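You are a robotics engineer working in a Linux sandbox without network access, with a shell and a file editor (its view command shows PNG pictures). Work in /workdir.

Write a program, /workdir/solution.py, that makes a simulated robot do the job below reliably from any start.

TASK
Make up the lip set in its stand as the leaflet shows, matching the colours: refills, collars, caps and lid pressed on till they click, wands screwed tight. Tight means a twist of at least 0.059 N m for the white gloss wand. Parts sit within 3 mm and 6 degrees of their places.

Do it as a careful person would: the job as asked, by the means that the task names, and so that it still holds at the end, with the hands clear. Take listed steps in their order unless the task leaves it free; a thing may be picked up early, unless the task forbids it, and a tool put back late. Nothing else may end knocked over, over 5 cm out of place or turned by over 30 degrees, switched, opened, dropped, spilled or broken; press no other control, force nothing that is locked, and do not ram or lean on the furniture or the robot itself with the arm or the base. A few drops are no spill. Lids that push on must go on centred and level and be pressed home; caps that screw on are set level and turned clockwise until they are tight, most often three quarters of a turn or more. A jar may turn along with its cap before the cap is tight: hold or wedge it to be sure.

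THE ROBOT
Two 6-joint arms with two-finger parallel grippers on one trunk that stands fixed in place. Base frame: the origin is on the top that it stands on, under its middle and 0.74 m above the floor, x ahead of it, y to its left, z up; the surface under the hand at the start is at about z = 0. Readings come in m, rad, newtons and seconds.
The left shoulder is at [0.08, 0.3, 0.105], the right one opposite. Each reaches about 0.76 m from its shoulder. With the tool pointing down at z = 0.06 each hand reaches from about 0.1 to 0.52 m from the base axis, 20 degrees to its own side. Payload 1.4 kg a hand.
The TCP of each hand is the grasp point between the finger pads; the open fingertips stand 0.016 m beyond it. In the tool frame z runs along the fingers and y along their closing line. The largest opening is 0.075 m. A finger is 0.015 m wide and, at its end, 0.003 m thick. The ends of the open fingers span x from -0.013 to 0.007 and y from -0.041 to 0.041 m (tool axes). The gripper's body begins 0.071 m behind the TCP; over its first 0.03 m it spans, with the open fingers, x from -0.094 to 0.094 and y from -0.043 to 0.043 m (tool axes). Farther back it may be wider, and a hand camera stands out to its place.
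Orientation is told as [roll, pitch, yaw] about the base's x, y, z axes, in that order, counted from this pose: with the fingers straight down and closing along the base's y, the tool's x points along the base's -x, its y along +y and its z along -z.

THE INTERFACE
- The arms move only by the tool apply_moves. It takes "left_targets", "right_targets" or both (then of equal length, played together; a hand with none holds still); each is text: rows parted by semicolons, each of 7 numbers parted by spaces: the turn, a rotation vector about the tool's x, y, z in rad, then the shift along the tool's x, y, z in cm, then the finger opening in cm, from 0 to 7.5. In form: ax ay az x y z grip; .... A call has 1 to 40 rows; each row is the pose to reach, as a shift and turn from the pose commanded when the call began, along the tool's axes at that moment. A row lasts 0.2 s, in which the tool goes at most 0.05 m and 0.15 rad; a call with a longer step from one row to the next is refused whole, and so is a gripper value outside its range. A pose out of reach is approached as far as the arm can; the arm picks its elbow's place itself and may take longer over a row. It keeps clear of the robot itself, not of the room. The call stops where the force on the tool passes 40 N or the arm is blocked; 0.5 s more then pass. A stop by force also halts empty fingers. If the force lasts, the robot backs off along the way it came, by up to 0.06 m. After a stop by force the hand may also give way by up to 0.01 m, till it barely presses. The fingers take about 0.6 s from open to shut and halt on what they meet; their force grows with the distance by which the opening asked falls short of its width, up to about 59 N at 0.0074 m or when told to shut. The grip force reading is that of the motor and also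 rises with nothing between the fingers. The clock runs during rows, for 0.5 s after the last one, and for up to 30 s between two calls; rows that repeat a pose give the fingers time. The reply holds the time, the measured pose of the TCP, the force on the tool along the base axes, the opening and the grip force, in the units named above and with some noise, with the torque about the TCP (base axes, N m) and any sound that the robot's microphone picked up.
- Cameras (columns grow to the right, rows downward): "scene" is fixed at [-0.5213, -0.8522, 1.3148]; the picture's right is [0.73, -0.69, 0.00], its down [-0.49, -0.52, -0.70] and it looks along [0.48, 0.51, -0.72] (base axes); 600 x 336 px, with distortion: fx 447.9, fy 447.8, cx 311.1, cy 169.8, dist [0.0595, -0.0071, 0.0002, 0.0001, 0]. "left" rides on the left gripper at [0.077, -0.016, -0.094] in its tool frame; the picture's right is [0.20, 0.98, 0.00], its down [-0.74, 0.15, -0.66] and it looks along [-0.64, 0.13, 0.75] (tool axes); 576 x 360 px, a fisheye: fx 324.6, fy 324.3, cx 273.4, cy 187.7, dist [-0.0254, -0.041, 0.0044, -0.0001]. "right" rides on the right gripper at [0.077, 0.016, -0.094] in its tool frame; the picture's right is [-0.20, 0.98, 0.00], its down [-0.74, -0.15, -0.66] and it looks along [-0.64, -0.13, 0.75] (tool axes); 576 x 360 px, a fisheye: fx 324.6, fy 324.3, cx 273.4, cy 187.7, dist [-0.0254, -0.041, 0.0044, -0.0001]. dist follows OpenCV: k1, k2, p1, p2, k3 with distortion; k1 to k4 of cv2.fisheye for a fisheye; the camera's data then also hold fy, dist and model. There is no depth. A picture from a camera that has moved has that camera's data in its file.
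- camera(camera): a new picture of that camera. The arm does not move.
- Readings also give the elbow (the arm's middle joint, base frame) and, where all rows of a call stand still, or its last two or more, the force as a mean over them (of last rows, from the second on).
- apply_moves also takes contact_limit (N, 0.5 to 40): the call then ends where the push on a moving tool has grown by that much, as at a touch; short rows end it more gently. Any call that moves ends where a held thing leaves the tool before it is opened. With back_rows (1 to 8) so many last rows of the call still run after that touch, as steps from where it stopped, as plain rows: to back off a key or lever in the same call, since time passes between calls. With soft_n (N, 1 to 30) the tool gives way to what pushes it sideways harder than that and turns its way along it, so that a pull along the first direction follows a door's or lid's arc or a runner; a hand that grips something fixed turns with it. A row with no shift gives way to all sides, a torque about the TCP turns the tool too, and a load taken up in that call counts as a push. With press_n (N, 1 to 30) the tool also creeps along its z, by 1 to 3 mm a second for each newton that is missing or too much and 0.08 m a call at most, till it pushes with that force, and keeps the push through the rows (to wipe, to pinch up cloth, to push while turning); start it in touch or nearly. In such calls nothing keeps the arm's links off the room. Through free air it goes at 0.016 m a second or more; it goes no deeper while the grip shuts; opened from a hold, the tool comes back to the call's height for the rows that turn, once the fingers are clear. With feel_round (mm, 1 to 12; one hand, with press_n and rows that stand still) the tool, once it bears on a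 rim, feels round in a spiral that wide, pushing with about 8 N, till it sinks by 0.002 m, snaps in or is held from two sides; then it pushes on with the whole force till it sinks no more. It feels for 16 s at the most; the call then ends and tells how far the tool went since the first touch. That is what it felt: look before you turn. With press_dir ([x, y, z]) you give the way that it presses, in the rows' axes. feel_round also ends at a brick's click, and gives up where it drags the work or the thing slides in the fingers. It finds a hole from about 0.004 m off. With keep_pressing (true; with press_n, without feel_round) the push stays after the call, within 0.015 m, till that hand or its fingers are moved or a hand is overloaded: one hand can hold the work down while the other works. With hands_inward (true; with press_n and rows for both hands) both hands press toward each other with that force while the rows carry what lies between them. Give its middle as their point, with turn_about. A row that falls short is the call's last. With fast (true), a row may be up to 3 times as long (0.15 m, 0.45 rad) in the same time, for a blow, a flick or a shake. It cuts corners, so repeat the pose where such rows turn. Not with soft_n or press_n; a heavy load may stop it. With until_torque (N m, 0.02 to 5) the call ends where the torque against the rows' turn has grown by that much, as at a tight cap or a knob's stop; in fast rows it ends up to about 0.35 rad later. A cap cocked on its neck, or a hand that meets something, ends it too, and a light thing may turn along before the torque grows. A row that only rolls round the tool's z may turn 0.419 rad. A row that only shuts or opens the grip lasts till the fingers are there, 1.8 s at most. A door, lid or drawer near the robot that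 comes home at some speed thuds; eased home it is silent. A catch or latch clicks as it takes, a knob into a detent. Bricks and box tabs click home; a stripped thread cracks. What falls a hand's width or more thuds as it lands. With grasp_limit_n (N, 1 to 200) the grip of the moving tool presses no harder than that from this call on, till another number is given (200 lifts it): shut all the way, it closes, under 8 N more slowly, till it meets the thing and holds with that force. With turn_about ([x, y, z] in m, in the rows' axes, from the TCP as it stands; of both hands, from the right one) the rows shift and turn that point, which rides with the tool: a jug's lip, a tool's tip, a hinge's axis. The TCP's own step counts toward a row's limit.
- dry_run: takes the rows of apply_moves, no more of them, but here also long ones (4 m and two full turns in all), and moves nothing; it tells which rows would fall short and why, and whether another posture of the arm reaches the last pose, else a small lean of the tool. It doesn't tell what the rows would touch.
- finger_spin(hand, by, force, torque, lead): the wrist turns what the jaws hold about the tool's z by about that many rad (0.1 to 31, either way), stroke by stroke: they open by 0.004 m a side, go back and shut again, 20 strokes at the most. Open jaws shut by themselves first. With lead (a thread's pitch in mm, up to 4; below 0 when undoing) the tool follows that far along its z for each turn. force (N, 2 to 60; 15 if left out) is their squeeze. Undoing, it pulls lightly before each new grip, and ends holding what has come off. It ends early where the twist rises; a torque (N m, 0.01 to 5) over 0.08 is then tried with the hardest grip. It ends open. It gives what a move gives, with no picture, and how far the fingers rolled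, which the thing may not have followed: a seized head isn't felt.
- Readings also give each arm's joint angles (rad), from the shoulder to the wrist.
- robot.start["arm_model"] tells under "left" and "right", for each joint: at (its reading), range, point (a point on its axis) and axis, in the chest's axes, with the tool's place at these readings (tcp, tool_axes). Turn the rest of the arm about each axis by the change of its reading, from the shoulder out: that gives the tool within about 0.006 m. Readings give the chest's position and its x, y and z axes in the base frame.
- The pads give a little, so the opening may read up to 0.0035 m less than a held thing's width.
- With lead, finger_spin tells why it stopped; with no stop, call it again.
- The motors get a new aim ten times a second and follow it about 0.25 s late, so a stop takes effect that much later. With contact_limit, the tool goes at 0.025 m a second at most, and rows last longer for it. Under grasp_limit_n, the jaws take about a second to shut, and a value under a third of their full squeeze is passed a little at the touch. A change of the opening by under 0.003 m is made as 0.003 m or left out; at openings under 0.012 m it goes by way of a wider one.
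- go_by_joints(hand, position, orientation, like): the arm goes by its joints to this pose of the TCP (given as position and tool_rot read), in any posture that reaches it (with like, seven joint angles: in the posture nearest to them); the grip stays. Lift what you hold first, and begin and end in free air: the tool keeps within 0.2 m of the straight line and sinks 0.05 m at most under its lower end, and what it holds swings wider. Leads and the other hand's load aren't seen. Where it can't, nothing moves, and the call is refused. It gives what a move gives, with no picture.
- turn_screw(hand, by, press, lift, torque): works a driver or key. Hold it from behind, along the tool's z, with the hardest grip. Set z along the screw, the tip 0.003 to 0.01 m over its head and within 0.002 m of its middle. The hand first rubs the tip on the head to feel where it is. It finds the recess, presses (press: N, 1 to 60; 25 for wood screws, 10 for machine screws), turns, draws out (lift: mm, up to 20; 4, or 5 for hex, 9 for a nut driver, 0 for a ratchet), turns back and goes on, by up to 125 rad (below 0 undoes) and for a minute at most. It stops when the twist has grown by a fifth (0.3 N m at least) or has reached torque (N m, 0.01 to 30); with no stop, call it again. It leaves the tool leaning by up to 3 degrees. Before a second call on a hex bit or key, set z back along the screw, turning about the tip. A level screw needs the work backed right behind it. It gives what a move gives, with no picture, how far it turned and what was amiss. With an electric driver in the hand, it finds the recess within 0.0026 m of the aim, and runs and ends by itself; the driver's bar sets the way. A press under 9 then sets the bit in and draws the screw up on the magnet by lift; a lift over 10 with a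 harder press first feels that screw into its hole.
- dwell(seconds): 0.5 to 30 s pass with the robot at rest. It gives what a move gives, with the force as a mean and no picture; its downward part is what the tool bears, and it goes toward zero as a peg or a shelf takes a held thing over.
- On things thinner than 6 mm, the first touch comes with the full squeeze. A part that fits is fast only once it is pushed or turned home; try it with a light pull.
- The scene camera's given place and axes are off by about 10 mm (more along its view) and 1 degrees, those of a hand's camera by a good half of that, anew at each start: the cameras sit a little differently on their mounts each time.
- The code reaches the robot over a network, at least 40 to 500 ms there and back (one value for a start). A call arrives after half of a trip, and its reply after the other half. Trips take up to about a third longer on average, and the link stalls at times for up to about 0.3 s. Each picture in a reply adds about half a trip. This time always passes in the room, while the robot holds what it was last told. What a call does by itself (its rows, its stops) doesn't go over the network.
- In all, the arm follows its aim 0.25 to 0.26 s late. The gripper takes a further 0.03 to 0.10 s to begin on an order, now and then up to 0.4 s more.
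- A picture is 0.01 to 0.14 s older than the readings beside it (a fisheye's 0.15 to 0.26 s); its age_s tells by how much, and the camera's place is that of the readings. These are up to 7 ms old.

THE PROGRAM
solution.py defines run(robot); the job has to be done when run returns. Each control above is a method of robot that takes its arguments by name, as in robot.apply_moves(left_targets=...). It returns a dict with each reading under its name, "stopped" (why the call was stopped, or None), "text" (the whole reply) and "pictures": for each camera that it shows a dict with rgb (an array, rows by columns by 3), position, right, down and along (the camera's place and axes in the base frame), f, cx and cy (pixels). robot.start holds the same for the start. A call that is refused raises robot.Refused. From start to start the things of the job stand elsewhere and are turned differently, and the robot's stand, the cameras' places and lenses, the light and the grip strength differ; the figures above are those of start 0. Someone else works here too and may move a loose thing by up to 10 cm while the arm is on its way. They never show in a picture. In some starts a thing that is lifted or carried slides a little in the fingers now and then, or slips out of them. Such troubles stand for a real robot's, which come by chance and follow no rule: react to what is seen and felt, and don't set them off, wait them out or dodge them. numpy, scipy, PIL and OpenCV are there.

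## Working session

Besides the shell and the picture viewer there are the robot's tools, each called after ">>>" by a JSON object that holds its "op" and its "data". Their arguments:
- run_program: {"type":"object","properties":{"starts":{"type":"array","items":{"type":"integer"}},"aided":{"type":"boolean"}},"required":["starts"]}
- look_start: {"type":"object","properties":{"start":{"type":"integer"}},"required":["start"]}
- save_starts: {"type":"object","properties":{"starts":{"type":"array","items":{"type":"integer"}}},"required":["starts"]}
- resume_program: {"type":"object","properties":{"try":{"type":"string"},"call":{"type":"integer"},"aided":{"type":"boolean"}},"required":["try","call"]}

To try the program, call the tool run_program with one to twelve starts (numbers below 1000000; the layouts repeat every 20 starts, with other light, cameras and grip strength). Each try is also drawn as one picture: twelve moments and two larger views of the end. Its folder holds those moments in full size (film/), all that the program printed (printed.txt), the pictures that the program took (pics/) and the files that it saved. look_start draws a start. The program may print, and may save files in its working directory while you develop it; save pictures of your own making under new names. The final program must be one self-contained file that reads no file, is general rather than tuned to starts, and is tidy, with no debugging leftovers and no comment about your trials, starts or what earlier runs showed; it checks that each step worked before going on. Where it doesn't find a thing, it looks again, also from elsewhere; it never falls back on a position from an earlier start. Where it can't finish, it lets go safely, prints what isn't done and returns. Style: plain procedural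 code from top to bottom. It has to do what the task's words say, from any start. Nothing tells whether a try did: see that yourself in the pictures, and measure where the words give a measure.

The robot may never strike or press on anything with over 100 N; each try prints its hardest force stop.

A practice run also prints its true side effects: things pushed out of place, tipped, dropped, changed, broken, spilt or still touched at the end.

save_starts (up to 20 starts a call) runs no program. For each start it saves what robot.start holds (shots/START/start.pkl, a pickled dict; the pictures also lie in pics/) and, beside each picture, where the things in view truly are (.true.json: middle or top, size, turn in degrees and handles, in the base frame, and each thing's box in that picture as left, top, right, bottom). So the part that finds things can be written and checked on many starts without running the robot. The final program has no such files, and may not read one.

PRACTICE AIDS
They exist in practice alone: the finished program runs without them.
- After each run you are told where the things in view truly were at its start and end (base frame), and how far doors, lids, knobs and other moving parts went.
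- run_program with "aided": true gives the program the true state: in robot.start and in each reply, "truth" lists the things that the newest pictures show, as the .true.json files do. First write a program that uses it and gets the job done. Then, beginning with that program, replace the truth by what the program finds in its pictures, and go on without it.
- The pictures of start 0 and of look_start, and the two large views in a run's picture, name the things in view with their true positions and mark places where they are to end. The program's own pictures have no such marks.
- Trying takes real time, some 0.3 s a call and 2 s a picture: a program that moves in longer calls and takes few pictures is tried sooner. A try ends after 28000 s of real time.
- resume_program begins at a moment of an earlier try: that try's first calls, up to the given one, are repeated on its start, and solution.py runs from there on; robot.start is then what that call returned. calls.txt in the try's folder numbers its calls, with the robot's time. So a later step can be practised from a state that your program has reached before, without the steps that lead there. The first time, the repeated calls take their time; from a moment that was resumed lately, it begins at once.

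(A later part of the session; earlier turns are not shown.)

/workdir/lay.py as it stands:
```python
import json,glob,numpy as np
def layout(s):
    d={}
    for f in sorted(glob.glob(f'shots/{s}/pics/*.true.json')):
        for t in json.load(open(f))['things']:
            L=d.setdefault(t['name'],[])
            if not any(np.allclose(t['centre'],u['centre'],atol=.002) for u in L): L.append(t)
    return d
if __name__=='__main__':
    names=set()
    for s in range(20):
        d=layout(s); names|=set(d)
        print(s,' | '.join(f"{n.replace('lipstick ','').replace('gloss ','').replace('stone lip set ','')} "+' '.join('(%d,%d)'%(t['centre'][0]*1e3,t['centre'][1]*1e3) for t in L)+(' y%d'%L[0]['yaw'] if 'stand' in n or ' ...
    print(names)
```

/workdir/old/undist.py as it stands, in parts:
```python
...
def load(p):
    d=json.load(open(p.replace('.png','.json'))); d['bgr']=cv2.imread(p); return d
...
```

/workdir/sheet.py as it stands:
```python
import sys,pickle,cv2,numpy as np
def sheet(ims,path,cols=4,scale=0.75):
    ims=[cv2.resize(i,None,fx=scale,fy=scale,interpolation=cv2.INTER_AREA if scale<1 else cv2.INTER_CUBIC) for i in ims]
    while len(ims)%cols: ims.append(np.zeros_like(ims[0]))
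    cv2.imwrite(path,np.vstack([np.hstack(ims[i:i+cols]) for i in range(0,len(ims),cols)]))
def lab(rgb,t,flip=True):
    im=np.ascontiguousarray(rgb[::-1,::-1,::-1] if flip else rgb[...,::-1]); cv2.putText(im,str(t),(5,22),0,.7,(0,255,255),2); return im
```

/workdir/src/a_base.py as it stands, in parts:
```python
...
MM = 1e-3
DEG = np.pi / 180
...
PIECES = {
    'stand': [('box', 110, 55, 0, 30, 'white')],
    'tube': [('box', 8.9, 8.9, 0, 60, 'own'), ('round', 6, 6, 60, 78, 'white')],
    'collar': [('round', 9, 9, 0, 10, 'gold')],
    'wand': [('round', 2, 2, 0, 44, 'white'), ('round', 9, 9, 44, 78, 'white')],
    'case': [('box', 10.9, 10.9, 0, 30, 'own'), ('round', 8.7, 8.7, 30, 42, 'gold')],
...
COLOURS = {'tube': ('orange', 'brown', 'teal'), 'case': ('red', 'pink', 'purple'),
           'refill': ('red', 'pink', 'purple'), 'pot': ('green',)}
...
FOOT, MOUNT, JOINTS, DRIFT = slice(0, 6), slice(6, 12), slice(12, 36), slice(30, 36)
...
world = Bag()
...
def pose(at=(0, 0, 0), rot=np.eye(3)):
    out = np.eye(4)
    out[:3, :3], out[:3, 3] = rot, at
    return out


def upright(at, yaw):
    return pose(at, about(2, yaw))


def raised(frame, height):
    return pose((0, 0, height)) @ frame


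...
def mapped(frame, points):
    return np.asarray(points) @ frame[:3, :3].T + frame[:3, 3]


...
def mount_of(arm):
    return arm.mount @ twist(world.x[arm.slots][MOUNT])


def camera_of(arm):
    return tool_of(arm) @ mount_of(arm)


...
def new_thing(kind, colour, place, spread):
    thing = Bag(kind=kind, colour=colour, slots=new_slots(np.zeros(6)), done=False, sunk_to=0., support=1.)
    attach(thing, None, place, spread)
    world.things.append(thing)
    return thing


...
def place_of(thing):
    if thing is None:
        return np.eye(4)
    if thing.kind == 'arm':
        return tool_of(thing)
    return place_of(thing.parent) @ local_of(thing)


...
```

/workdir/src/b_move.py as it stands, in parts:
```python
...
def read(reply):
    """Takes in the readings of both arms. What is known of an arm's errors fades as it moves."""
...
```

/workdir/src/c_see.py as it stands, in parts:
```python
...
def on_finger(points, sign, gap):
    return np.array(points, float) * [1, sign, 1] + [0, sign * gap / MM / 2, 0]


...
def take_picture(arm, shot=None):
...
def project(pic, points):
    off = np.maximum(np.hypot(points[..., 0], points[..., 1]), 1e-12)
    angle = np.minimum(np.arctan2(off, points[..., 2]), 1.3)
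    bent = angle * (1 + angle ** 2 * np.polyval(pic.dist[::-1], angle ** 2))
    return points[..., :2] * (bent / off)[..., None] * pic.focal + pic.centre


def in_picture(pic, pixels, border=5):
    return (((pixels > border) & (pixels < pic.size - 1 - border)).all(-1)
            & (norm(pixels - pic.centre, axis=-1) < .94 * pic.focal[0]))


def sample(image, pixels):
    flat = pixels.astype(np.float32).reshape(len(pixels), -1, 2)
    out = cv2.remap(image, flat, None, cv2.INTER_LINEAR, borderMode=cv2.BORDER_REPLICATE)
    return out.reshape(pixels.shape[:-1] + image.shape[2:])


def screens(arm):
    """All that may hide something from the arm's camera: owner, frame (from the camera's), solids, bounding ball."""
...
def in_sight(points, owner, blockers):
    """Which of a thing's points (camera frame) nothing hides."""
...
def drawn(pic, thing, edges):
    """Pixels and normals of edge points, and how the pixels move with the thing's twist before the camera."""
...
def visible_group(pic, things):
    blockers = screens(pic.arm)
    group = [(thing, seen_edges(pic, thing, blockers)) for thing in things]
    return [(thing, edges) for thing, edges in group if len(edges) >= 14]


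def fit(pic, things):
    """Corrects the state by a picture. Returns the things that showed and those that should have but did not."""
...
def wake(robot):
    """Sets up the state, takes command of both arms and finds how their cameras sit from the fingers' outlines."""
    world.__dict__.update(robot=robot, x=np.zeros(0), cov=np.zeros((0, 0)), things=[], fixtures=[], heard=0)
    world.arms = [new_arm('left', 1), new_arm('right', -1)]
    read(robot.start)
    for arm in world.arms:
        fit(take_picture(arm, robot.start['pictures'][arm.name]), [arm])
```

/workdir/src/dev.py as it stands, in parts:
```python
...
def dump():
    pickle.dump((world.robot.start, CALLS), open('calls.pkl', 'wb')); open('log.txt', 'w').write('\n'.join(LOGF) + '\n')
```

View /workdir/v/a.png

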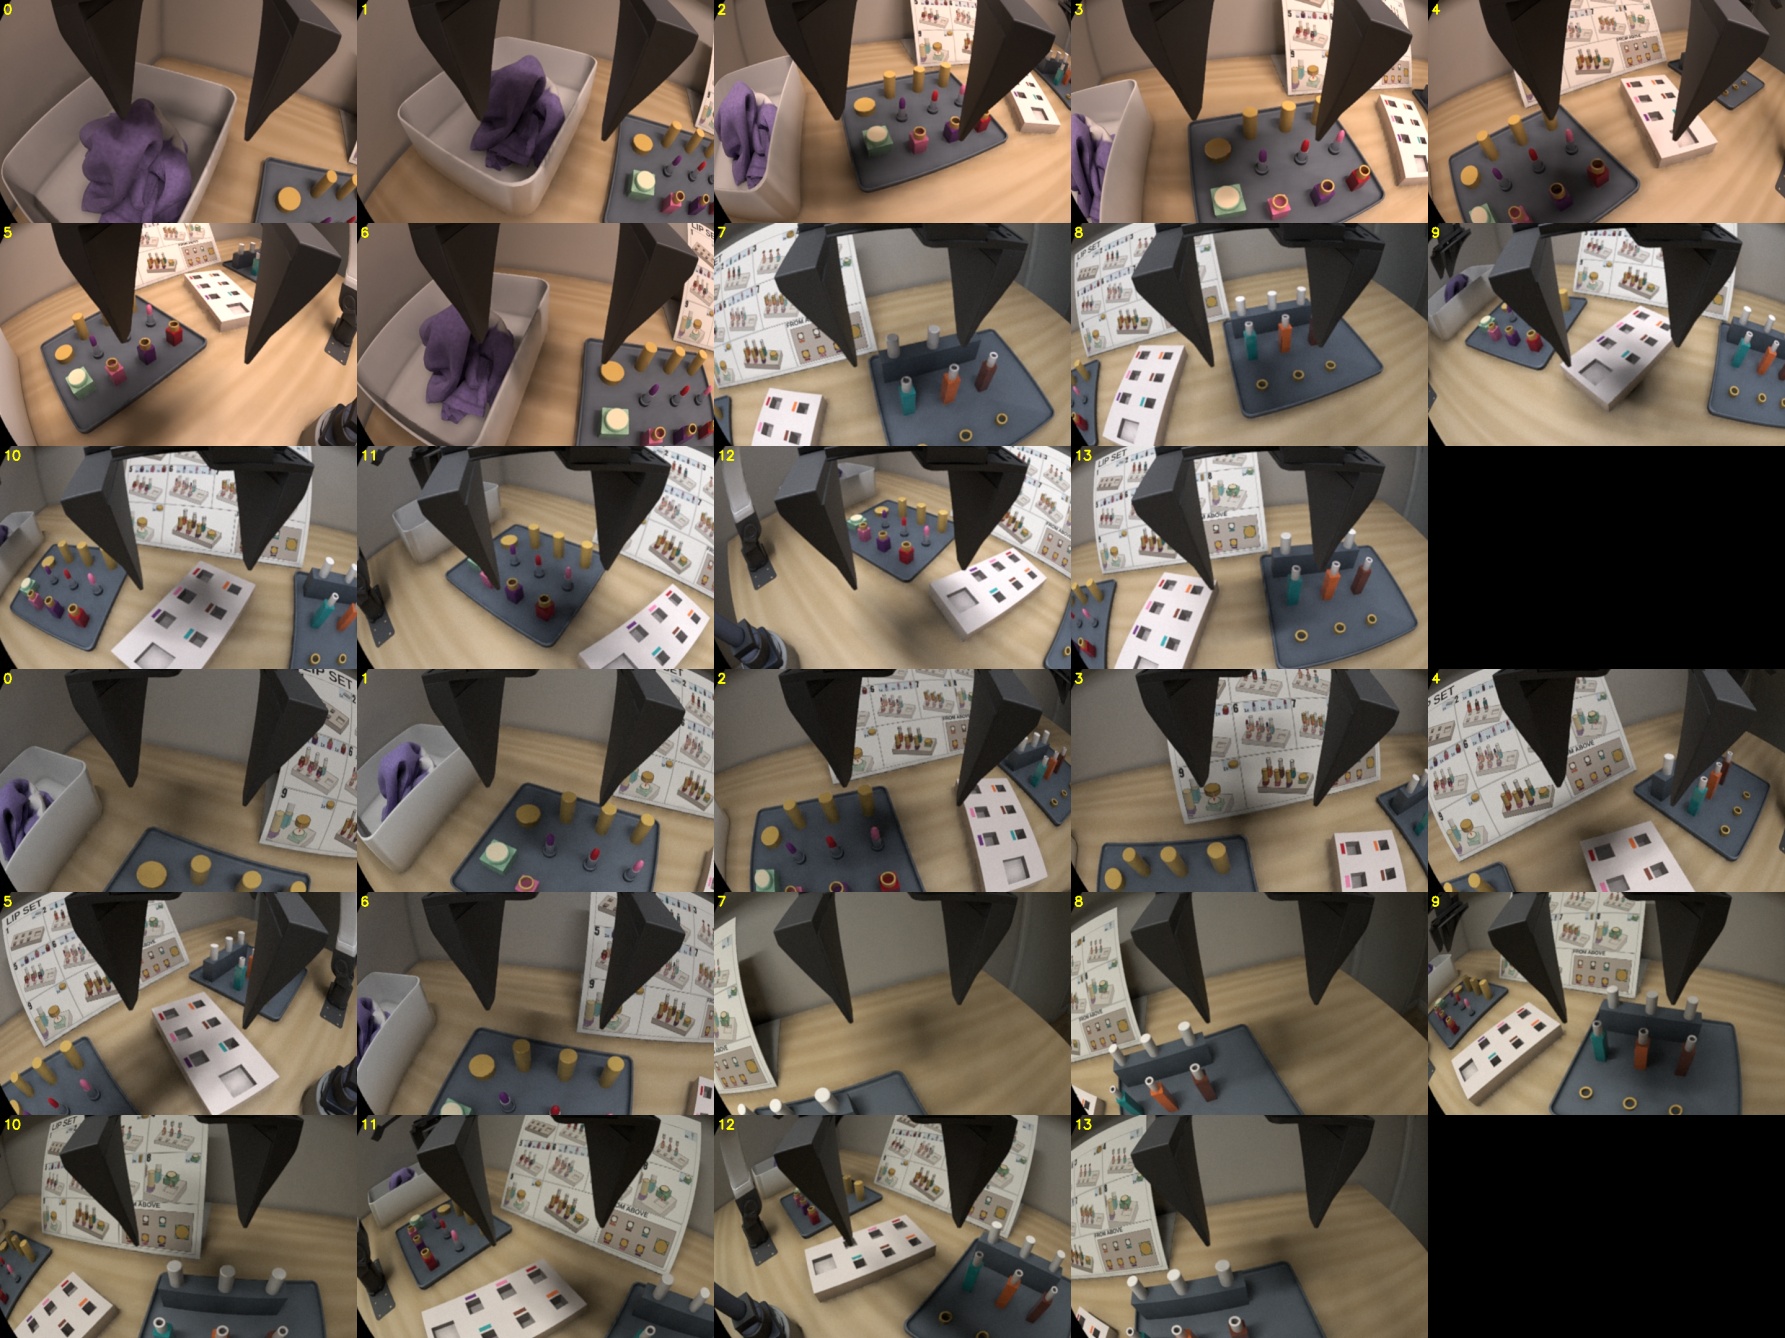

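```bash
cd /workdir && cat > off.py <<'E'
import pickle,time,sys,glob,os
SRC=[f for f in sorted(glob.glob('src/[a-z]_*.py'))]
for f in SRC: exec(compile(open(f).read(),f,'exec'))
from lay import layout
np.set_printoptions(precision=2,suppress=True,linewidth=200)
def truth(s):
    d=layout(s%20); out=[]
    def P(t,dx=0,dy=0):
        y=t['yaw']*DEG; return upright([*t['centre'][:2],t['foot_top_z'][0]],y)@pose((dx,dy,0))
    out.append(('stand','stone',P(d['stone lip set stand'][0])))
    for c in COLOURS['tube']:
        t=d[f'{c} gloss tube'][0]; out+=[('tube',c,P(t)),('collar','gold',P(t,0,.07)),('wand','white',raised(P(t,0,-.072),.006))]
    for c in COLOURS['case']:
        t=d[f'{c} lipstick case'][0]; out+=[('case',c,P(t)),('refill',c,P(d[f'{c} lipstick refill'][0])),('cap','gold',P(t,0,-.14))]
    t=d['green balm pot'][0]; out+=[('pot','green',P(t)),('lid','gold',P(t,0,-.09))]
    return out
def seed(s):
    for k,c,T in truth(s):
        t=new_thing(k,c,T,[0,0,.01,.0005,.0005,.0002]); t.sunk_to={'wand':.043,'refill':.008}.get(k,0)
def overlay(pic,things=None,s=2,box=None):
    box=box or (0,0,576,360); x0,y0,x1,y1=box
    im=cv2.resize((255*(pic.rgb[y0:y1,x0:x1,::-1]/255.)**.75).astype(np.uint8),None,fx=s,fy=s,interpolation=cv2.INTER_CUBIC)
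    for t,e in visible_group(pic,things or world.things):
        uv=drawn(pic,t,e)[0]; col=(255,255,0) if t.kind=='arm' or t.support>=.35 else (0,0,255)
        for u,v in uv: cv2.circle(im,(int((u-x0+.5)*s*8),int((v-y0+.5)*s*8)),7,col,-1,cv2.LINE_AA,3)
    return np.ascontiguousarray(im[::-1,::-1])
def survey_pics(s,run='010'):
    st,C=pickle.load(open(f'runs/{run}_start{s}/calls.pkl','rb')); wake(Bag(start=st))
    def gen():
        for n,k,r in C:
            if n=='camera':
                arm=world.arms[k['camera']=='right']; yield take_picture(arm,r['pictures'][arm.name])
            else:
                q=[a.q.copy() for a in world.arms]; read(r)
                for a,b in zip(world.arms,q): a.side_of_play=np.where(abs(a.q-b)>.01,np.sign(a.q-b),a.side_of_play)
    return gen()
STARTS=[20,21,22,23,24,25,27,28,30,33,35,36]
E
cat > t2.py <<'E'
exec(open('off.py').read())
from sheet import sheet
rows=[]
for s in STARTS:
    g=survey_pics(s); seed(s); out=[]; ims=[]; t0=time.time()
    for pic in g:
        shown,miss=fit(pic,world.things); out.append('%d/%d'%(len(shown),len(miss))+''.join(t.kind[:3] for t in miss[:3]))
        if s==27: ims.append(overlay(pic,s=1))
        bl=screens(pic.arm); Ci=inv(camera_of(pic.arm))
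        fp=np.vstack([on_finger([[5.5,e,z] for e,z in((4,-15),(6,-25),(8,-30),(10,-35),(12,-40),(5,-35))],sg,pic.arm.gap) for sg in(1,-1)])*MM
        fc=sample(pic.rgb,project(pic,mapped(inv(mount_of(pic.arm)),fp))[None])[0].mean(0)
        for t in shown:
            if t.support<.6: continue
            F=Ci@place_of(t); eye=inv(F)[:3,3]; d=eye[:2]/norm(eye[:2])
            for form,a,b,z0,z1,col in PIECES[t.kind][:2]:
                if t.kind=='stand': p=np.array([[50,0,30],[-55,0,30]])*MM
                else:
                    r=a/abs(d).max() if form=='box' else a; p=np.array([[*(d*r),z0+(z1-z0)*k] for k in(.4,.6)])*MM
                P=mapped(F,p)
                if in_sight(P,t,bl).all() and in_picture(pic,project(pic,P)).all(): rows.append((s,t.kind,t.colour if col=='own' else col,sample(pic.rgb,project(pic,P)[None])[0].mean(0),fc,pic.rgb.mean((0,1))))
    print(s,' '.join(out),'%.1f'%(time.time()-t0))
    for a in world.arms: print('  ',world.x[a.slots][FOOT]*1e3,world.x[a.slots][12:30]*1e3)
    if ims: sheet(ims[2:5]+ims[8:11],'v/a.png',3,1.1)
pickle.dump(rows,open('cols.pkl','wb'))
ch=lambda c:np.log((c[[0,2]]+8)/(c[1]+8))
for key in sorted({r[1:3] for r in rows}):
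    R=[r for r in rows if r[1:3]==key]; A=np.array([ch(r[3]) for r in R]); B=A-np.array([ch(r[4]) for r in R]); L=np.array([np.log(r[3].mean()/r[5].mean()) for r in R])
    print(key,len(R),A.mean(0),A.std(0),'wb',B.mean(0),B.std(0),'lum %.2f %.2f'%(L.mean(),L.std()))
E
python t2.py
```

```text
20 4/0 11/0 19/0 11/0 10/0 17/0 9/0 6/0 10/0 18/0 18/0 11/0 16/0 8/0 2.9
   [  3.71 -12.68   0.     1.05   2.26   1.85] [  0.08  16.98  -1.77  14.07 -10.34 -28.55   6.16   8.59   9.55   1.28   0.22  -0.35   1.75   1.38   1.3    1.72   2.26   1.19]
   [-5.19 -8.5  -0.02  8.35 -5.4   1.08] [-3.99  4.88 13.14 32.56 40.58  0.   -0.39  6.83  6.73  4.84  0.19 -0.29  2.87  1.4   1.47  1.    2.26  1.31]
21 4/0 11/0 19/0 12/0 13/0 16/0 11/0 8/0 11/0 13/0 20/0 9/0 15/0 11/0 2.6
   [  6.16 -11.71  -0.02 -10.94   2.17   0.9 ] [ -3.76  22.13 -23.3  -21.22  10.9   11.11  10.13  12.3   10.19   0.11   0.99   1.76   1.91   1.39   1.54   1.26   1.74   0.99]
   [-6.4  -3.38 -0.05  5.25 -3.47  0.7 ] [-8.86  4.11  3.31 27.91 41.31 14.15  1.31 11.91  9.27  4.06 -0.16  0.26  2.63  1.29  1.52  1.7   2.26  1.23]
22 8/0 10/0 18/0 18/0 12/0 20/0 12/0 7/0 9/0 18/0 20/0 9/0 18/0 9/0 2.8
   [  4.68 -14.13  -0.02   1.57   4.26   1.27] [ -3.08  20.09  -6.57  19.8  -12.22  -3.45   1.22   6.43  10.09   2.31   0.12   0.1    2.04   1.33   1.25   1.94   1.83   1.2 ]
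   [-3.48 -5.59  0.07  6.42 -1.11  1.97] [ 13.69   6.28  10.38  25.11 -28.28  12.06   2.95  10.98  10.92   3.05  -0.21  -0.12   2.62   1.32   1.54   1.54   2.16   1.18]
23 4/0 12/0 21/0 13/0 10/0 15/0 9/0 4/0 9/0 20/0 15/0 9/0 14/0 7/0 2.5
   [  2.09 -14.69   0.05  -3.89   5.18   0.81] [  9.31  12.87  -2.51  -7.92 -38.19  38.03   8.48  10.24   7.7    0.25   0.75  -1.02   1.67   1.43   1.34   1.82   1.71   1.36]
   [ -4.4  -15.62   0.01  -3.27  -3.16  -0.39] [  2.7    8.16   1.58 -12.33  13.08  19.05   7.87   8.52   2.02  -1.1   -0.1   -0.19   1.92   1.11   1.55   1.52   2.22   1.17]
24 5/0 9/0 15/0 13/0 11/0 17/0 11/0 9/0 11/0 17/0 19/0 11/0 14/0 13/0 2.5
   [  6.91 -20.94  -0.08  -2.37   0.13   1.48] [-15.86  24.02  -1.81   4.69  43.67 -44.22   4.49  16.    14.88   1.3    0.24   1.88   2.47   1.38   1.28   1.67   2.11   0.74]
   [-6.12 -8.71 -0.    4.15 -2.49 -0.18] [ -0.92   0.59   9.16  17.55   7.4  -12.08   5.35  13.58   4.36   1.3   -0.21   0.24   2.32   1.23   1.54   1.87   2.21   1.21]
25 5/0 9/0 16/0 11/0 15/0 14/0 11/0 9/0 11/0 17/0 18/0 11/0 14/0 13/0 2.6
   [ 4.88 -8.8  -0.06 -0.16  0.26  2.68] [-12.66  18.07  -6.61  18.71  44.37   2.32   4.31  18.97  16.19   2.66   0.34   0.19   2.5    1.4    1.31   1.67   2.13   1.2 ]
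   [-3.47 -6.17 -0.01 -5.56 -2.32 -0.59] [ -2.32  -1.13  -2.12 -15.79  13.2  -17.26   6.27  10.83   8.15  -0.63   0.76   0.58   2.54   1.37   1.54   1.39   1.57   1.04]
27 3/0 9/0 18/0 12/0 15/0 13/0 11/0 8/0 11/1ref 15/0 18/0 11/1pot 12/0 12/0 2.8
   [  4.05 -15.41  -0.01  -2.39   5.11   2.47] [ -2.35  23.44 -11.46   6.54  -7.73  41.52   4.88   9.95   9.7    2.73  -0.03  -0.41   1.99   1.51   1.44   1.16   2.2    1.18]
   [-1.87 -9.17 -0.02 -4.32 -0.17 -1.57] [ -3.22  -5.57   5.77 -16.31   8.55   5.04  10.14   7.79   4.53  -1.32   0.5    0.03   1.3    1.28   1.47   1.71   1.76   1.17]
28 0/0 8/0 15/0 6/0 10/0 13/0 4/0 5/0 9/0 17/0 11/0 9/0 10/0 7/0 2.0
   [ 2.56 -8.43 -0.03 -4.77  4.88  0.57] [ -6.01  11.53 -13.12  -4.15  -2.06  23.75   5.    10.35   9.39   0.35   0.56  -0.08   2.29   1.42   1.28   1.85   1.51   1.19]
   [-0.75 -8.18  0.02  6.24 -1.41  0.22] [ 3.39  4.42  9.38 23.8  -0.58  7.82  2.67  5.79  2.82  4.15 -0.03  0.16  1.57  1.24  1.15  1.6   2.2   1.2 ]
30 2/0 9/0 20/0 7/0 9/0 15/0 5/0 3/0 6/0 19/0 13/0 11/0 12/0 7/0 2.1
   [ -2.99 -16.74  -0.02  -8.12   1.56   1.41] [ -3.24  17.22  -0.86 -27.5   -1.13  -4.36   7.58  13.55  11.16  -3.17   1.07  -1.91   2.65   1.22   1.25   1.76   1.43   1.2 ]
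   [ -4.35 -11.92  -0.01  -9.1   -0.91  -0.44] [ -1.05   6.71  -7.33 -22.41  17.01  62.27   5.35   5.07   3.87  -0.91   0.06  -0.99   2.08   1.58   1.61   1.24   2.23   1.27]
33 4/0 9/0 20/0 8/0 9/0 11/0 8/0 2/0 6/0 21/0 13/0 14/0 15/0 6/0 2.2
   [  2.09 -14.25  -0.06  -4.39   2.04  -0.34] [-11.99  15.63 -11.17  -4.82  22.25  -5.18   7.9    8.8    2.4   -1.44   0.7   -0.34   3.21   1.23   1.46   1.97   1.96   1.16]
   [ -1.15 -13.19  -0.01 -12.76  -1.17  -1.85] [ -1.42   4.89 -12.72 -39.59  -0.83 -14.3   12.79   8.68  -2.17  -1.95   0.03   1.3    1.34   1.58   1.69   1.05   2.2    0.97]
35 9/0 11/0 18/0 16/0 15/0 17/0 12/0 8/0 9/0 19/0 21/0 11/0 15/0 9/0 2.7
   [ 4.28 -8.74 -0.02 13.86  5.03  4.79] [ -4.81  25.24   8.85  65.14  -4.47 -10.12  -4.89   5.42  12.47   7.53  -0.9    1.61   2.77   1.13   1.12   1.48   2.21   1.  ]
   [-8.27 -9.18 -0.01 -9.48 -1.85 -2.33] [ -2.01   1.95 -14.14 -21.99   6.92 -14.98  12.19   9.17   1.    -1.11   1.1    0.83   1.82   1.36   1.54   1.34   1.39   0.93]
36 7/0 12/0 19/0 15/0 9/0 15/0 12/0 3/0 7/0 21/0 14/0 12/0 14/0 7/0 2.5
   [ 2.32  1.48  0.02 16.94  3.5   2.71] [  3.54  16.86   7.55  76.02 -20.83  21.83  -3.49   9.25   6.6    9.63  -0.04  -1.18   2.57   0.99   1.14   1.7    2.39   1.34]
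   [-6.91 -6.98  0.03 -9.51 -3.61 -0.76] [  5.35   7.84 -23.81 -10.55 -11.02 -52.97   8.3   -2.66  -7.11  -0.56   1.01   0.31   2.33   1.57   1.7    1.38   1.41   1.06]
('cap', 'gold') 331 [ 0.2  -0.53] [0.04 0.04] wb [ 0.12 -0.41] [0.02 0.04] lum -0.33 0.18
('case', 'gold') 217 [ 0.31 -0.51] [0.06 0.09] wb [ 0.22 -0.38] [0.05 0.09] lum -0.35 0.19
('case', 'pink') 58 [0.58 0.23] [0.07 0.06] wb [0.49 0.36] [0.06 0.06] lum -0.47 0.20
('case', 'purple') 68 [0.46 0.54] [0.12 0.11] wb [0.37 0.67] [0.11 0.12] lum -1.09 0.21
('case', 'red') 77 [1.   0.15] [0.22 0.05] wb [0.91 0.28] [0.21 0.05] lum -1.10 0.23
('collar', 'gold') 153 [ 0.16 -0.45] [0.04 0.07] wb [ 0.08 -0.32] [0.02 0.06] lum -0.59 0.20
('lid', 'gold') 94 [ 0.2  -0.51] [0.05 0.07] wb [ 0.11 -0.39] [0.03 0.07] lum -0.68 0.25
('pot', 'green') 109 [-0.2  -0.19] [0.06 0.05] wb [-0.28 -0.07] [0.04 0.05] lum -0.26 0.30
('refill', 'grey') 280 [-0.02  0.06] [0.05 0.04] wb [-0.12  0.19] [0.03 0.03] lum -0.43 0.23
('refill', 'pink') 99 [0.63 0.23] [0.04 0.04] wb [0.54 0.36] [0.03 0.03] lum -0.14 0.18
('refill', 'purple') 91 [0.62 0.67] [0.07 0.09] wb [0.53 0.8 ] [0.06 0.07] lum -0.85 0.18
('refill', 'red') 90 [1.3  0.18] [0.13 0.06] wb [1.21 0.31] [0.12 0.05] lum -0.86 0.20
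('stand', 'white') 78 [ 0.05 -0.04] [0.03 0.03] wb [-0.04  0.09] [0.04 0.04] lum 0.66 0.15
('tube', 'brown') 57 [ 0.43 -0.13] [0.07 0.06] wb [ 0.34 -0.01] [0.07 0.05] lum -0.95 0.19
('tube', 'orange') 78 [ 0.65 -0.51] [0.05 0.1 ] wb [ 0.56 -0.38] [0.04 0.09] lum -0.43 0.16
('tube', 'teal') 88 [-0.81 -0.02] [0.2  0.04] wb [-0.9   0.11] [0.2  0.04] lum -0.51 0.19
('tube', 'white') 208 [ 0.07 -0.06] [0.05 0.04] wb [-0.02  0.07] [0.04 0.04] lum 0.20 0.15
('wand', 'white') 498 [-0.01  0.  ] [0.07 0.07] wb [-0.09  0.12] [0.06 0.07] lum -0.27 0.52
```

View /workdir/v/a.png

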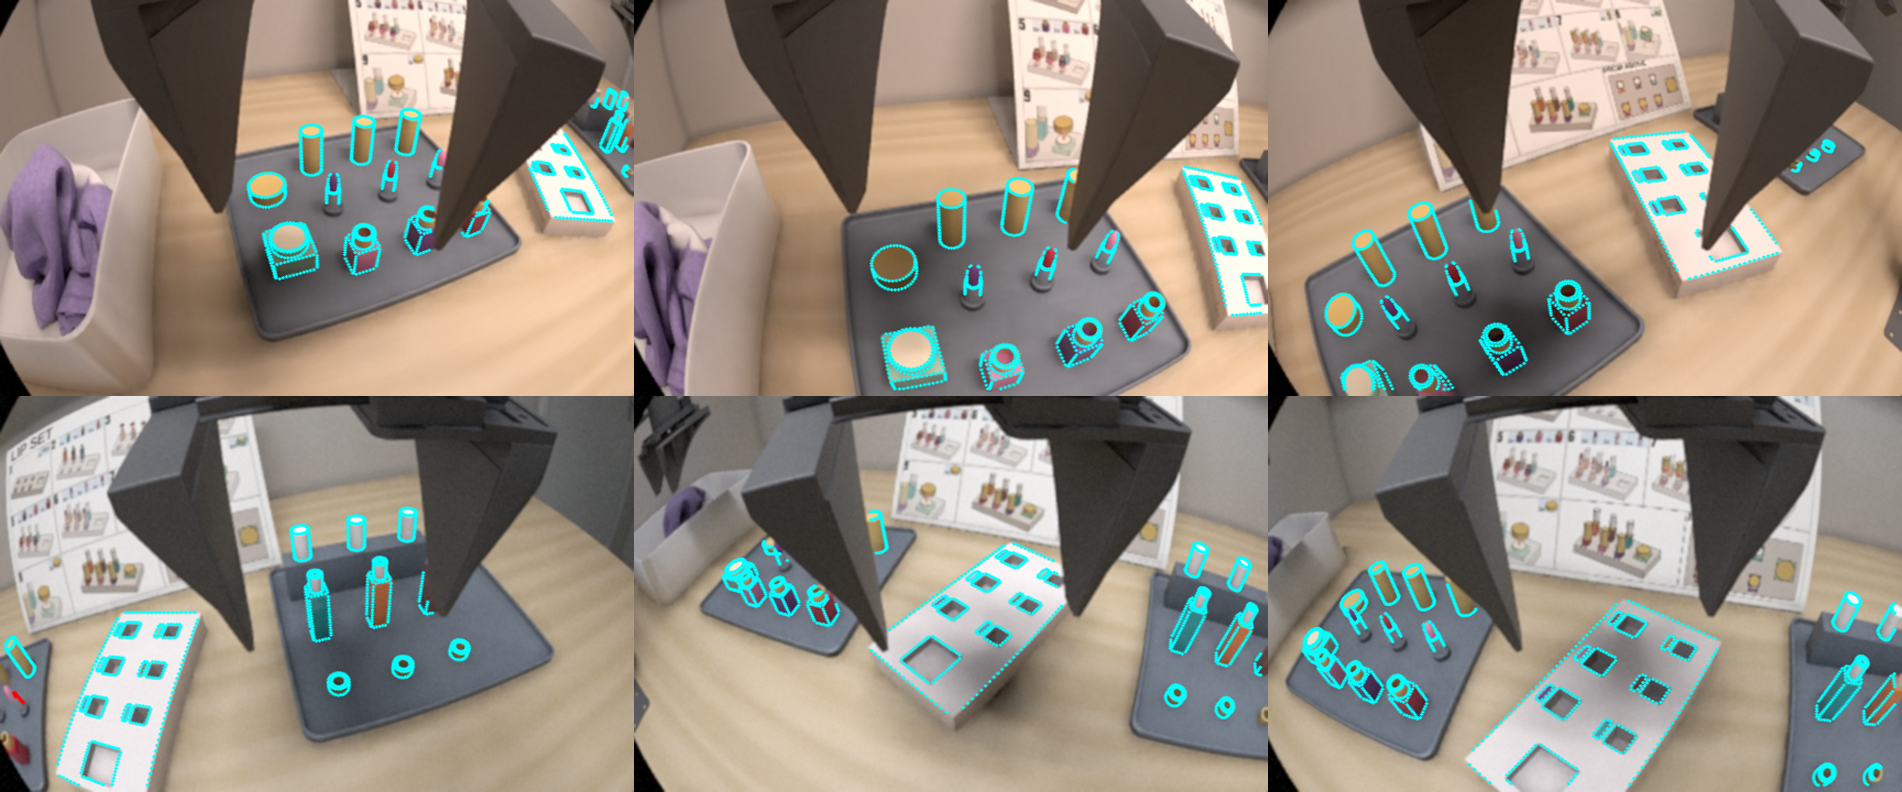

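```bash
cd /workdir && ls && wc -l src/*.py && cat src/a_base.py
```

```text
body.py
cols.pkl
e6.py
exlib.py
fingers.pkl
fingers.py
kin.py
lay.py
off.py
old
partba.py
pics
runs
sheet.py
shots
solution.py
src
standba.pkl
standba.py
start0
t1.py
t2.py
v
vis0.py
  293 src/a_base.py
  136 src/b_move.py
  320 src/c_see.py
   10 src/d_tmp.py
   22 src/dev.py
  781 total
"""Makes up the lip set in its stand, in the order of the leaflet.

The hand cameras find the parts. One Kalman filter holds the places of all things together with
the errors of both arms and cameras, and every picture corrects it by the things' edges.
Lengths are in m and angles in rad, except in the tables marked mm.
"""
from itertools import permutations, product
from types import SimpleNamespace as Bag

import cv2
import numpy as np
from numpy.linalg import inv, norm
from scipy.spatial import ConvexHull
from scipy.spatial.transform import Rotation

MM = 1e-3
DEG = np.pi / 180

# ---------------------------------------------------------------- the things (mm)

# Each kind is a stack of pieces: form, two half widths (box) or two radii (round), foot, top, colour.
PIECES = {
    'stand': [('box', 110, 55, 0, 30, 'white')],
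    'tube': [('box', 8.9, 8.9, 0, 60, 'own'), ('round', 6, 6, 60, 78, 'white')],
    'collar': [('round', 9, 9, 0, 10, 'gold')],
    'wand': [('round', 2, 2, 0, 44, 'white'), ('round', 9, 9, 44, 78, 'white')],
    'case': [('box', 10.9, 10.9, 0, 30, 'own'), ('round', 8.7, 8.7, 30, 42, 'gold')],
    'refill': [('round', 6.2, 6.2, 0, 28, 'grey'), ('round', 5.3, 5.3, 28, 37, 'own'),
               ('round', 5.3, 4.7, 37, 43, 'own'), ('round', 4.7, 2.7, 43, 47.5, 'own')],
    'cap': [('round', 11.45, 11.45, 0, 53, 'gold')],
    'pot': [('box', 18.9, 18.9, 0, 22, 'own'), ('round', 16.3, 16.3, 22, 30, 'own')],
    'lid': [('round', 19.1, 19.1, 0, 14, 'gold')],
}
BORES = {'tube': 3.4, 'collar': 6.3, 'case': 6.6, 'pot': 15}
COLOURS = {'tube': ('orange', 'brown', 'teal'), 'case': ('red', 'pink', 'purple'),
           'refill': ('red', 'pink', 'purple'), 'pot': ('green',)}
# The stand's pockets by colour: middle and width; its colour marks: middle.
POCKETS = {'orange': (-82, 28, 19.2), 'brown': (-30, 28, 19.2), 'teal': (22, 28, 19.2),
           'red': (-82, -28, 23.2), 'pink': (-30, -28, 23.2), 'purple': (22, -28, 23.2),
           'green': (80, 0, 39.2)}
MARKS = list(product((-82, -30, 22), (12.5, -45.5)))
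TRAY = 5 * MM

# ---------------------------------------------------------------- the robot

DOWN = np.diag([-1., 1., -1.])
AXES = (2, 1, 1, 1, 0, 2)
LINKS = np.array([[.02, 0, 0], [0, 0, .264], [.245, 0, .06], [0, 0, -.074], [0, 0, 0], [-.044, 0, -.1663]])
LOWEST = np.array([-2.58, -1.53, -1.15, -3.106, -1.535, -2.059])
HIGHEST = np.array([2.58, 2.05, 1.483, -.035, 1.535, 2.059])
STIFFNESS = np.array([80., 80., 80., 10., 10., 10.])
# How far the aim has to lead a joint against its friction, going down and going up.
LEAD = np.array([[-.006, -.024, -.018, -.016, -.015, -.018], [.007, .018, .013, .015, .015, .018]])
PLAY = np.array([3.7, 1.5, 1.5, 2.2, 2.2, 1.2]) * 1e-3
# The filter's entries for one arm.
FOOT, MOUNT, JOINTS, DRIFT = slice(0, 6), slice(6, 12), slice(12, 36), slice(30, 36)
DRIFT_SPREAD = .007
ARM_SPREAD = np.r_[.008, .008, .002, [.003] * 3, [.007] * 3, [.006] * 3,
                   [.028] * 6, [.015] * 6, PLAY * .5, [DRIFT_SPREAD] * 6]

world = Bag()


class Setback(Exception):
    """A step did not work."""


# ---------------------------------------------------------------- geometry

def about(axis, angle):
    rot, i, j = np.eye(3), (axis + 1) % 3, (axis + 2) % 3
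    rot[i, i] = rot[j, j] = np.cos(angle)
    rot[j, i], rot[i, j] = np.sin(angle), -np.sin(angle)
    return rot


def pose(at=(0, 0, 0), rot=np.eye(3)):
    out = np.eye(4)
    out[:3, :3], out[:3, 3] = rot, at
    return out


def upright(at, yaw):
    return pose(at, about(2, yaw))


def raised(frame, height):
    return pose((0, 0, height)) @ frame


def twist(six):
    return pose(six[3:], Rotation.from_rotvec(six[:3]).as_matrix())


def untwist(frame):
    return np.r_[Rotation.from_matrix(frame[:3, :3]).as_rotvec(), frame[:3, 3]]


def skew(v):
    return np.array([[0, -v[2], v[1]], [v[2], 0, -v[0]], [-v[1], v[0], 0]])


def adjoint(frame):
    out = np.zeros((6, 6))
    out[:3, :3] = out[3:, 3:] = frame[:3, :3]
    out[3:, :3] = skew(frame[:3, 3]) @ frame[:3, :3]
    return out


def mapped(frame, points):
    return np.asarray(points) @ frame[:3, :3].T + frame[:3, 3]


def yaw_of(frame):
    return np.arctan2(-frame[0, 1], frame[1, 1])


def lean_of(frame):
    return np.arccos(min(1., frame[2, 2]))


def wrapped(angle, period=2 * np.pi):
    return (angle + period / 2) % period - period / 2


def hull(points):
    return np.unique(np.round(ConvexHull(points).equations, 7), axis=0)


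def hides(planes, eye, points, margin):
    """Which points a convex solid, grown by margin, hides from the eye."""
    along = (points - eye) @ planes[:, :3].T
    cut = (margin - planes[:, :3] @ eye - planes[:, 3]) / np.where(along == 0, 1e-12, along)
    enter = np.where(along < 0, cut, -np.inf).max(1)
    leave = np.where(along >= 0, cut, np.inf).min(1)
    return (enter < leave) & (enter < 1) & (leave > 0)


# ---------------------------------------------------------------- kinematics

def chain(arm, q):
    """The tool's pose and the joints' screw axes."""
    rot, at, screws = np.eye(3), arm.shoulder, []
    for axis, link, angle in zip(AXES, LINKS, q):
        screws.append(np.r_[rot[:, axis], skew(at) @ rot[:, axis]])
        rot = rot @ about(axis, angle)
        at = at + rot @ link
    return pose(at, rot @ DOWN), np.array(screws).T


def solve_joints(arm, tool):
    rot = tool[:3, :3] @ DOWN
    wrist = tool[:3, 3] - rot @ LINKS[5] - arm.shoulder
    swing = np.arctan2(wrist[1], wrist[0])
    rest = about(2, -swing) @ rot
    pitch = np.arctan2(rest[0, 2], rest[2, 2])
    out = np.hypot(wrist[0], wrist[1]) - LINKS[0, 0] - LINKS[3, 2] * np.sin(pitch)
    up = wrist[2] - LINKS[3, 2] * np.cos(pitch)
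    upper, fore, span = LINKS[1, 2], norm(LINKS[2]), np.hypot(out, up)
    bend = np.arccos(np.clip((upper ** 2 + span ** 2 - fore ** 2) / (2 * upper * span), -1, 1))
    shoulder = np.pi / 2 - np.arctan2(up, out) - bend
    slope = np.arctan2(up - upper * np.cos(shoulder), out - upper * np.sin(shoulder))
    elbow = np.arctan2(LINKS[2, 2], LINKS[2, 0]) - slope - shoulder
    return np.array([swing, shoulder, elbow, pitch - shoulder - elbow,
                     -np.arcsin(rest[1, 2]), np.arctan2(rest[1, 0], rest[1, 1])])


def joint_room(q):
    return min((q - LOWEST).min(), (HIGHEST - q).min())


def joint_errors(arm, q):
    """Maps the filter's offsets, gains, plays and drifts to the errors of the joints."""
    return np.hstack([np.eye(6), np.diag(q - [0, .3, 0, -.5, 0, 0]), -np.diag(arm.side_of_play), np.eye(6)])


def footing(arm):
    return pose(arm.shoulder) @ twist(world.x[arm.slots][FOOT]) @ pose(-arm.shoulder)


def true_joints(arm, q):
    return q + joint_errors(arm, q) @ world.x[arm.slots][JOINTS]


def tool_of(arm):
    """Where the tool truly is."""
    return footing(arm) @ chain(arm, true_joints(arm, arm.q))[0]


def joints_for(arm, tool):
    """The joint readings at which the tool is truly at this pose."""
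    q = solve_joints(arm, inv(footing(arm)) @ tool)
    return 2 * q - true_joints(arm, q)


def levers(arm, point):
    """How a point that rides with the tool moves with each joint."""
    screws = chain(arm, true_joints(arm, arm.q))[1]
    return screws[3:] - skew(point) @ screws[:3]


def mount_of(arm):
    return arm.mount @ twist(world.x[arm.slots][MOUNT])


def camera_of(arm):
    return tool_of(arm) @ mount_of(arm)


# ---------------------------------------------------------------- the filter's state

def new_slots(spread):
    count = len(world.x)
    world.x = np.r_[world.x, np.zeros(len(spread))]
    world.cov = np.pad(world.cov, (0, len(spread)))
    world.cov[count:, count:] = np.diag(np.square(spread))
    return slice(count, len(world.x))


def new_arm(name, side):
    mount = twist(np.array({'left': [-.5993, -.4882, 1.3037, .077, -.016, -.094],
                            'right': [-.5148, -.6328, 1.6899, .077, .016, -.094]}[name]))
    arm = Bag(kind='arm', name=name, side=side, shoulder=np.array([.06, .3 * side, .105]), mount=mount,
              slots=new_slots(ARM_SPREAD), lead=LEAD.copy(), side_of_play=np.zeros(6),
              q=None, aim=None, gap=.075, opening=.075, held=None)
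    world.x[arm.slots][24:30] = PLAY
    return arm


def new_thing(kind, colour, place, spread):
    thing = Bag(kind=kind, colour=colour, slots=new_slots(np.zeros(6)), done=False, sunk_to=0., support=1.)
    attach(thing, None, place, spread)
    world.things.append(thing)
    return thing


def label(thing):
    return f'{thing.colour} {thing.kind}'


def place_of(thing):
    if thing is None:
        return np.eye(4)
    if thing.kind == 'arm':
        return tool_of(thing)
    return place_of(thing.parent) @ local_of(thing)


def local_of(thing):
    return thing.local @ twist(world.x[thing.slots])


def attach(thing, parent, local, spread, pivot=None):
    """Lets a thing ride on a parent (None is the table), forgetting what was known of its place."""
    thing.parent, thing.local = parent, local
    world.x[thing.slots] = 0
    world.cov[thing.slots] = 0
    world.cov[:, thing.slots] = 0
    loosen(thing, spread, pivot)


def loosen(thing, spread, pivot=None):
    """Adds doubt to a thing's place: turns about and shifts along the axes of pivot (in its parent's frame)."""
    to_own = np.eye(6) if pivot is None else adjoint(inv(local_of(thing)) @ pivot)
    world.cov[thing.slots, thing.slots] += to_own @ np.diag(np.square(spread)) @ to_own.T


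def rides_on(thing, other):
    while thing is not None and thing is not other:
        thing = getattr(thing, 'parent', None)
    return thing is other


def motion_of(thing):
    """How a thing or tool moves in the room (as a twist) with each of the filter's entries."""
    if thing is None:
        return np.zeros((6, len(world.x)))
    if thing.kind == 'arm':
        out = motion_of(None)
        out[:, thing.slots][:, FOOT] = adjoint(pose(thing.shoulder))
        out[:, thing.slots][:, JOINTS] = chain(thing, true_joints(thing, thing.q))[1] @ joint_errors(thing, thing.q)
        return out
    out = motion_of(thing.parent)
    out[:, thing.slots] += adjoint(place_of(thing))
    return out


def motion_in_view(arm, things):
    """How each thing moves before the arm's camera with each of the filter's entries."""
    camera = camera_of(arm)
    own = motion_of(arm)
    own[:, arm.slots][:, MOUNT] += adjoint(camera)
    return [adjoint(inv(camera)) @ (motion_of(thing) - own) for thing in things]
```

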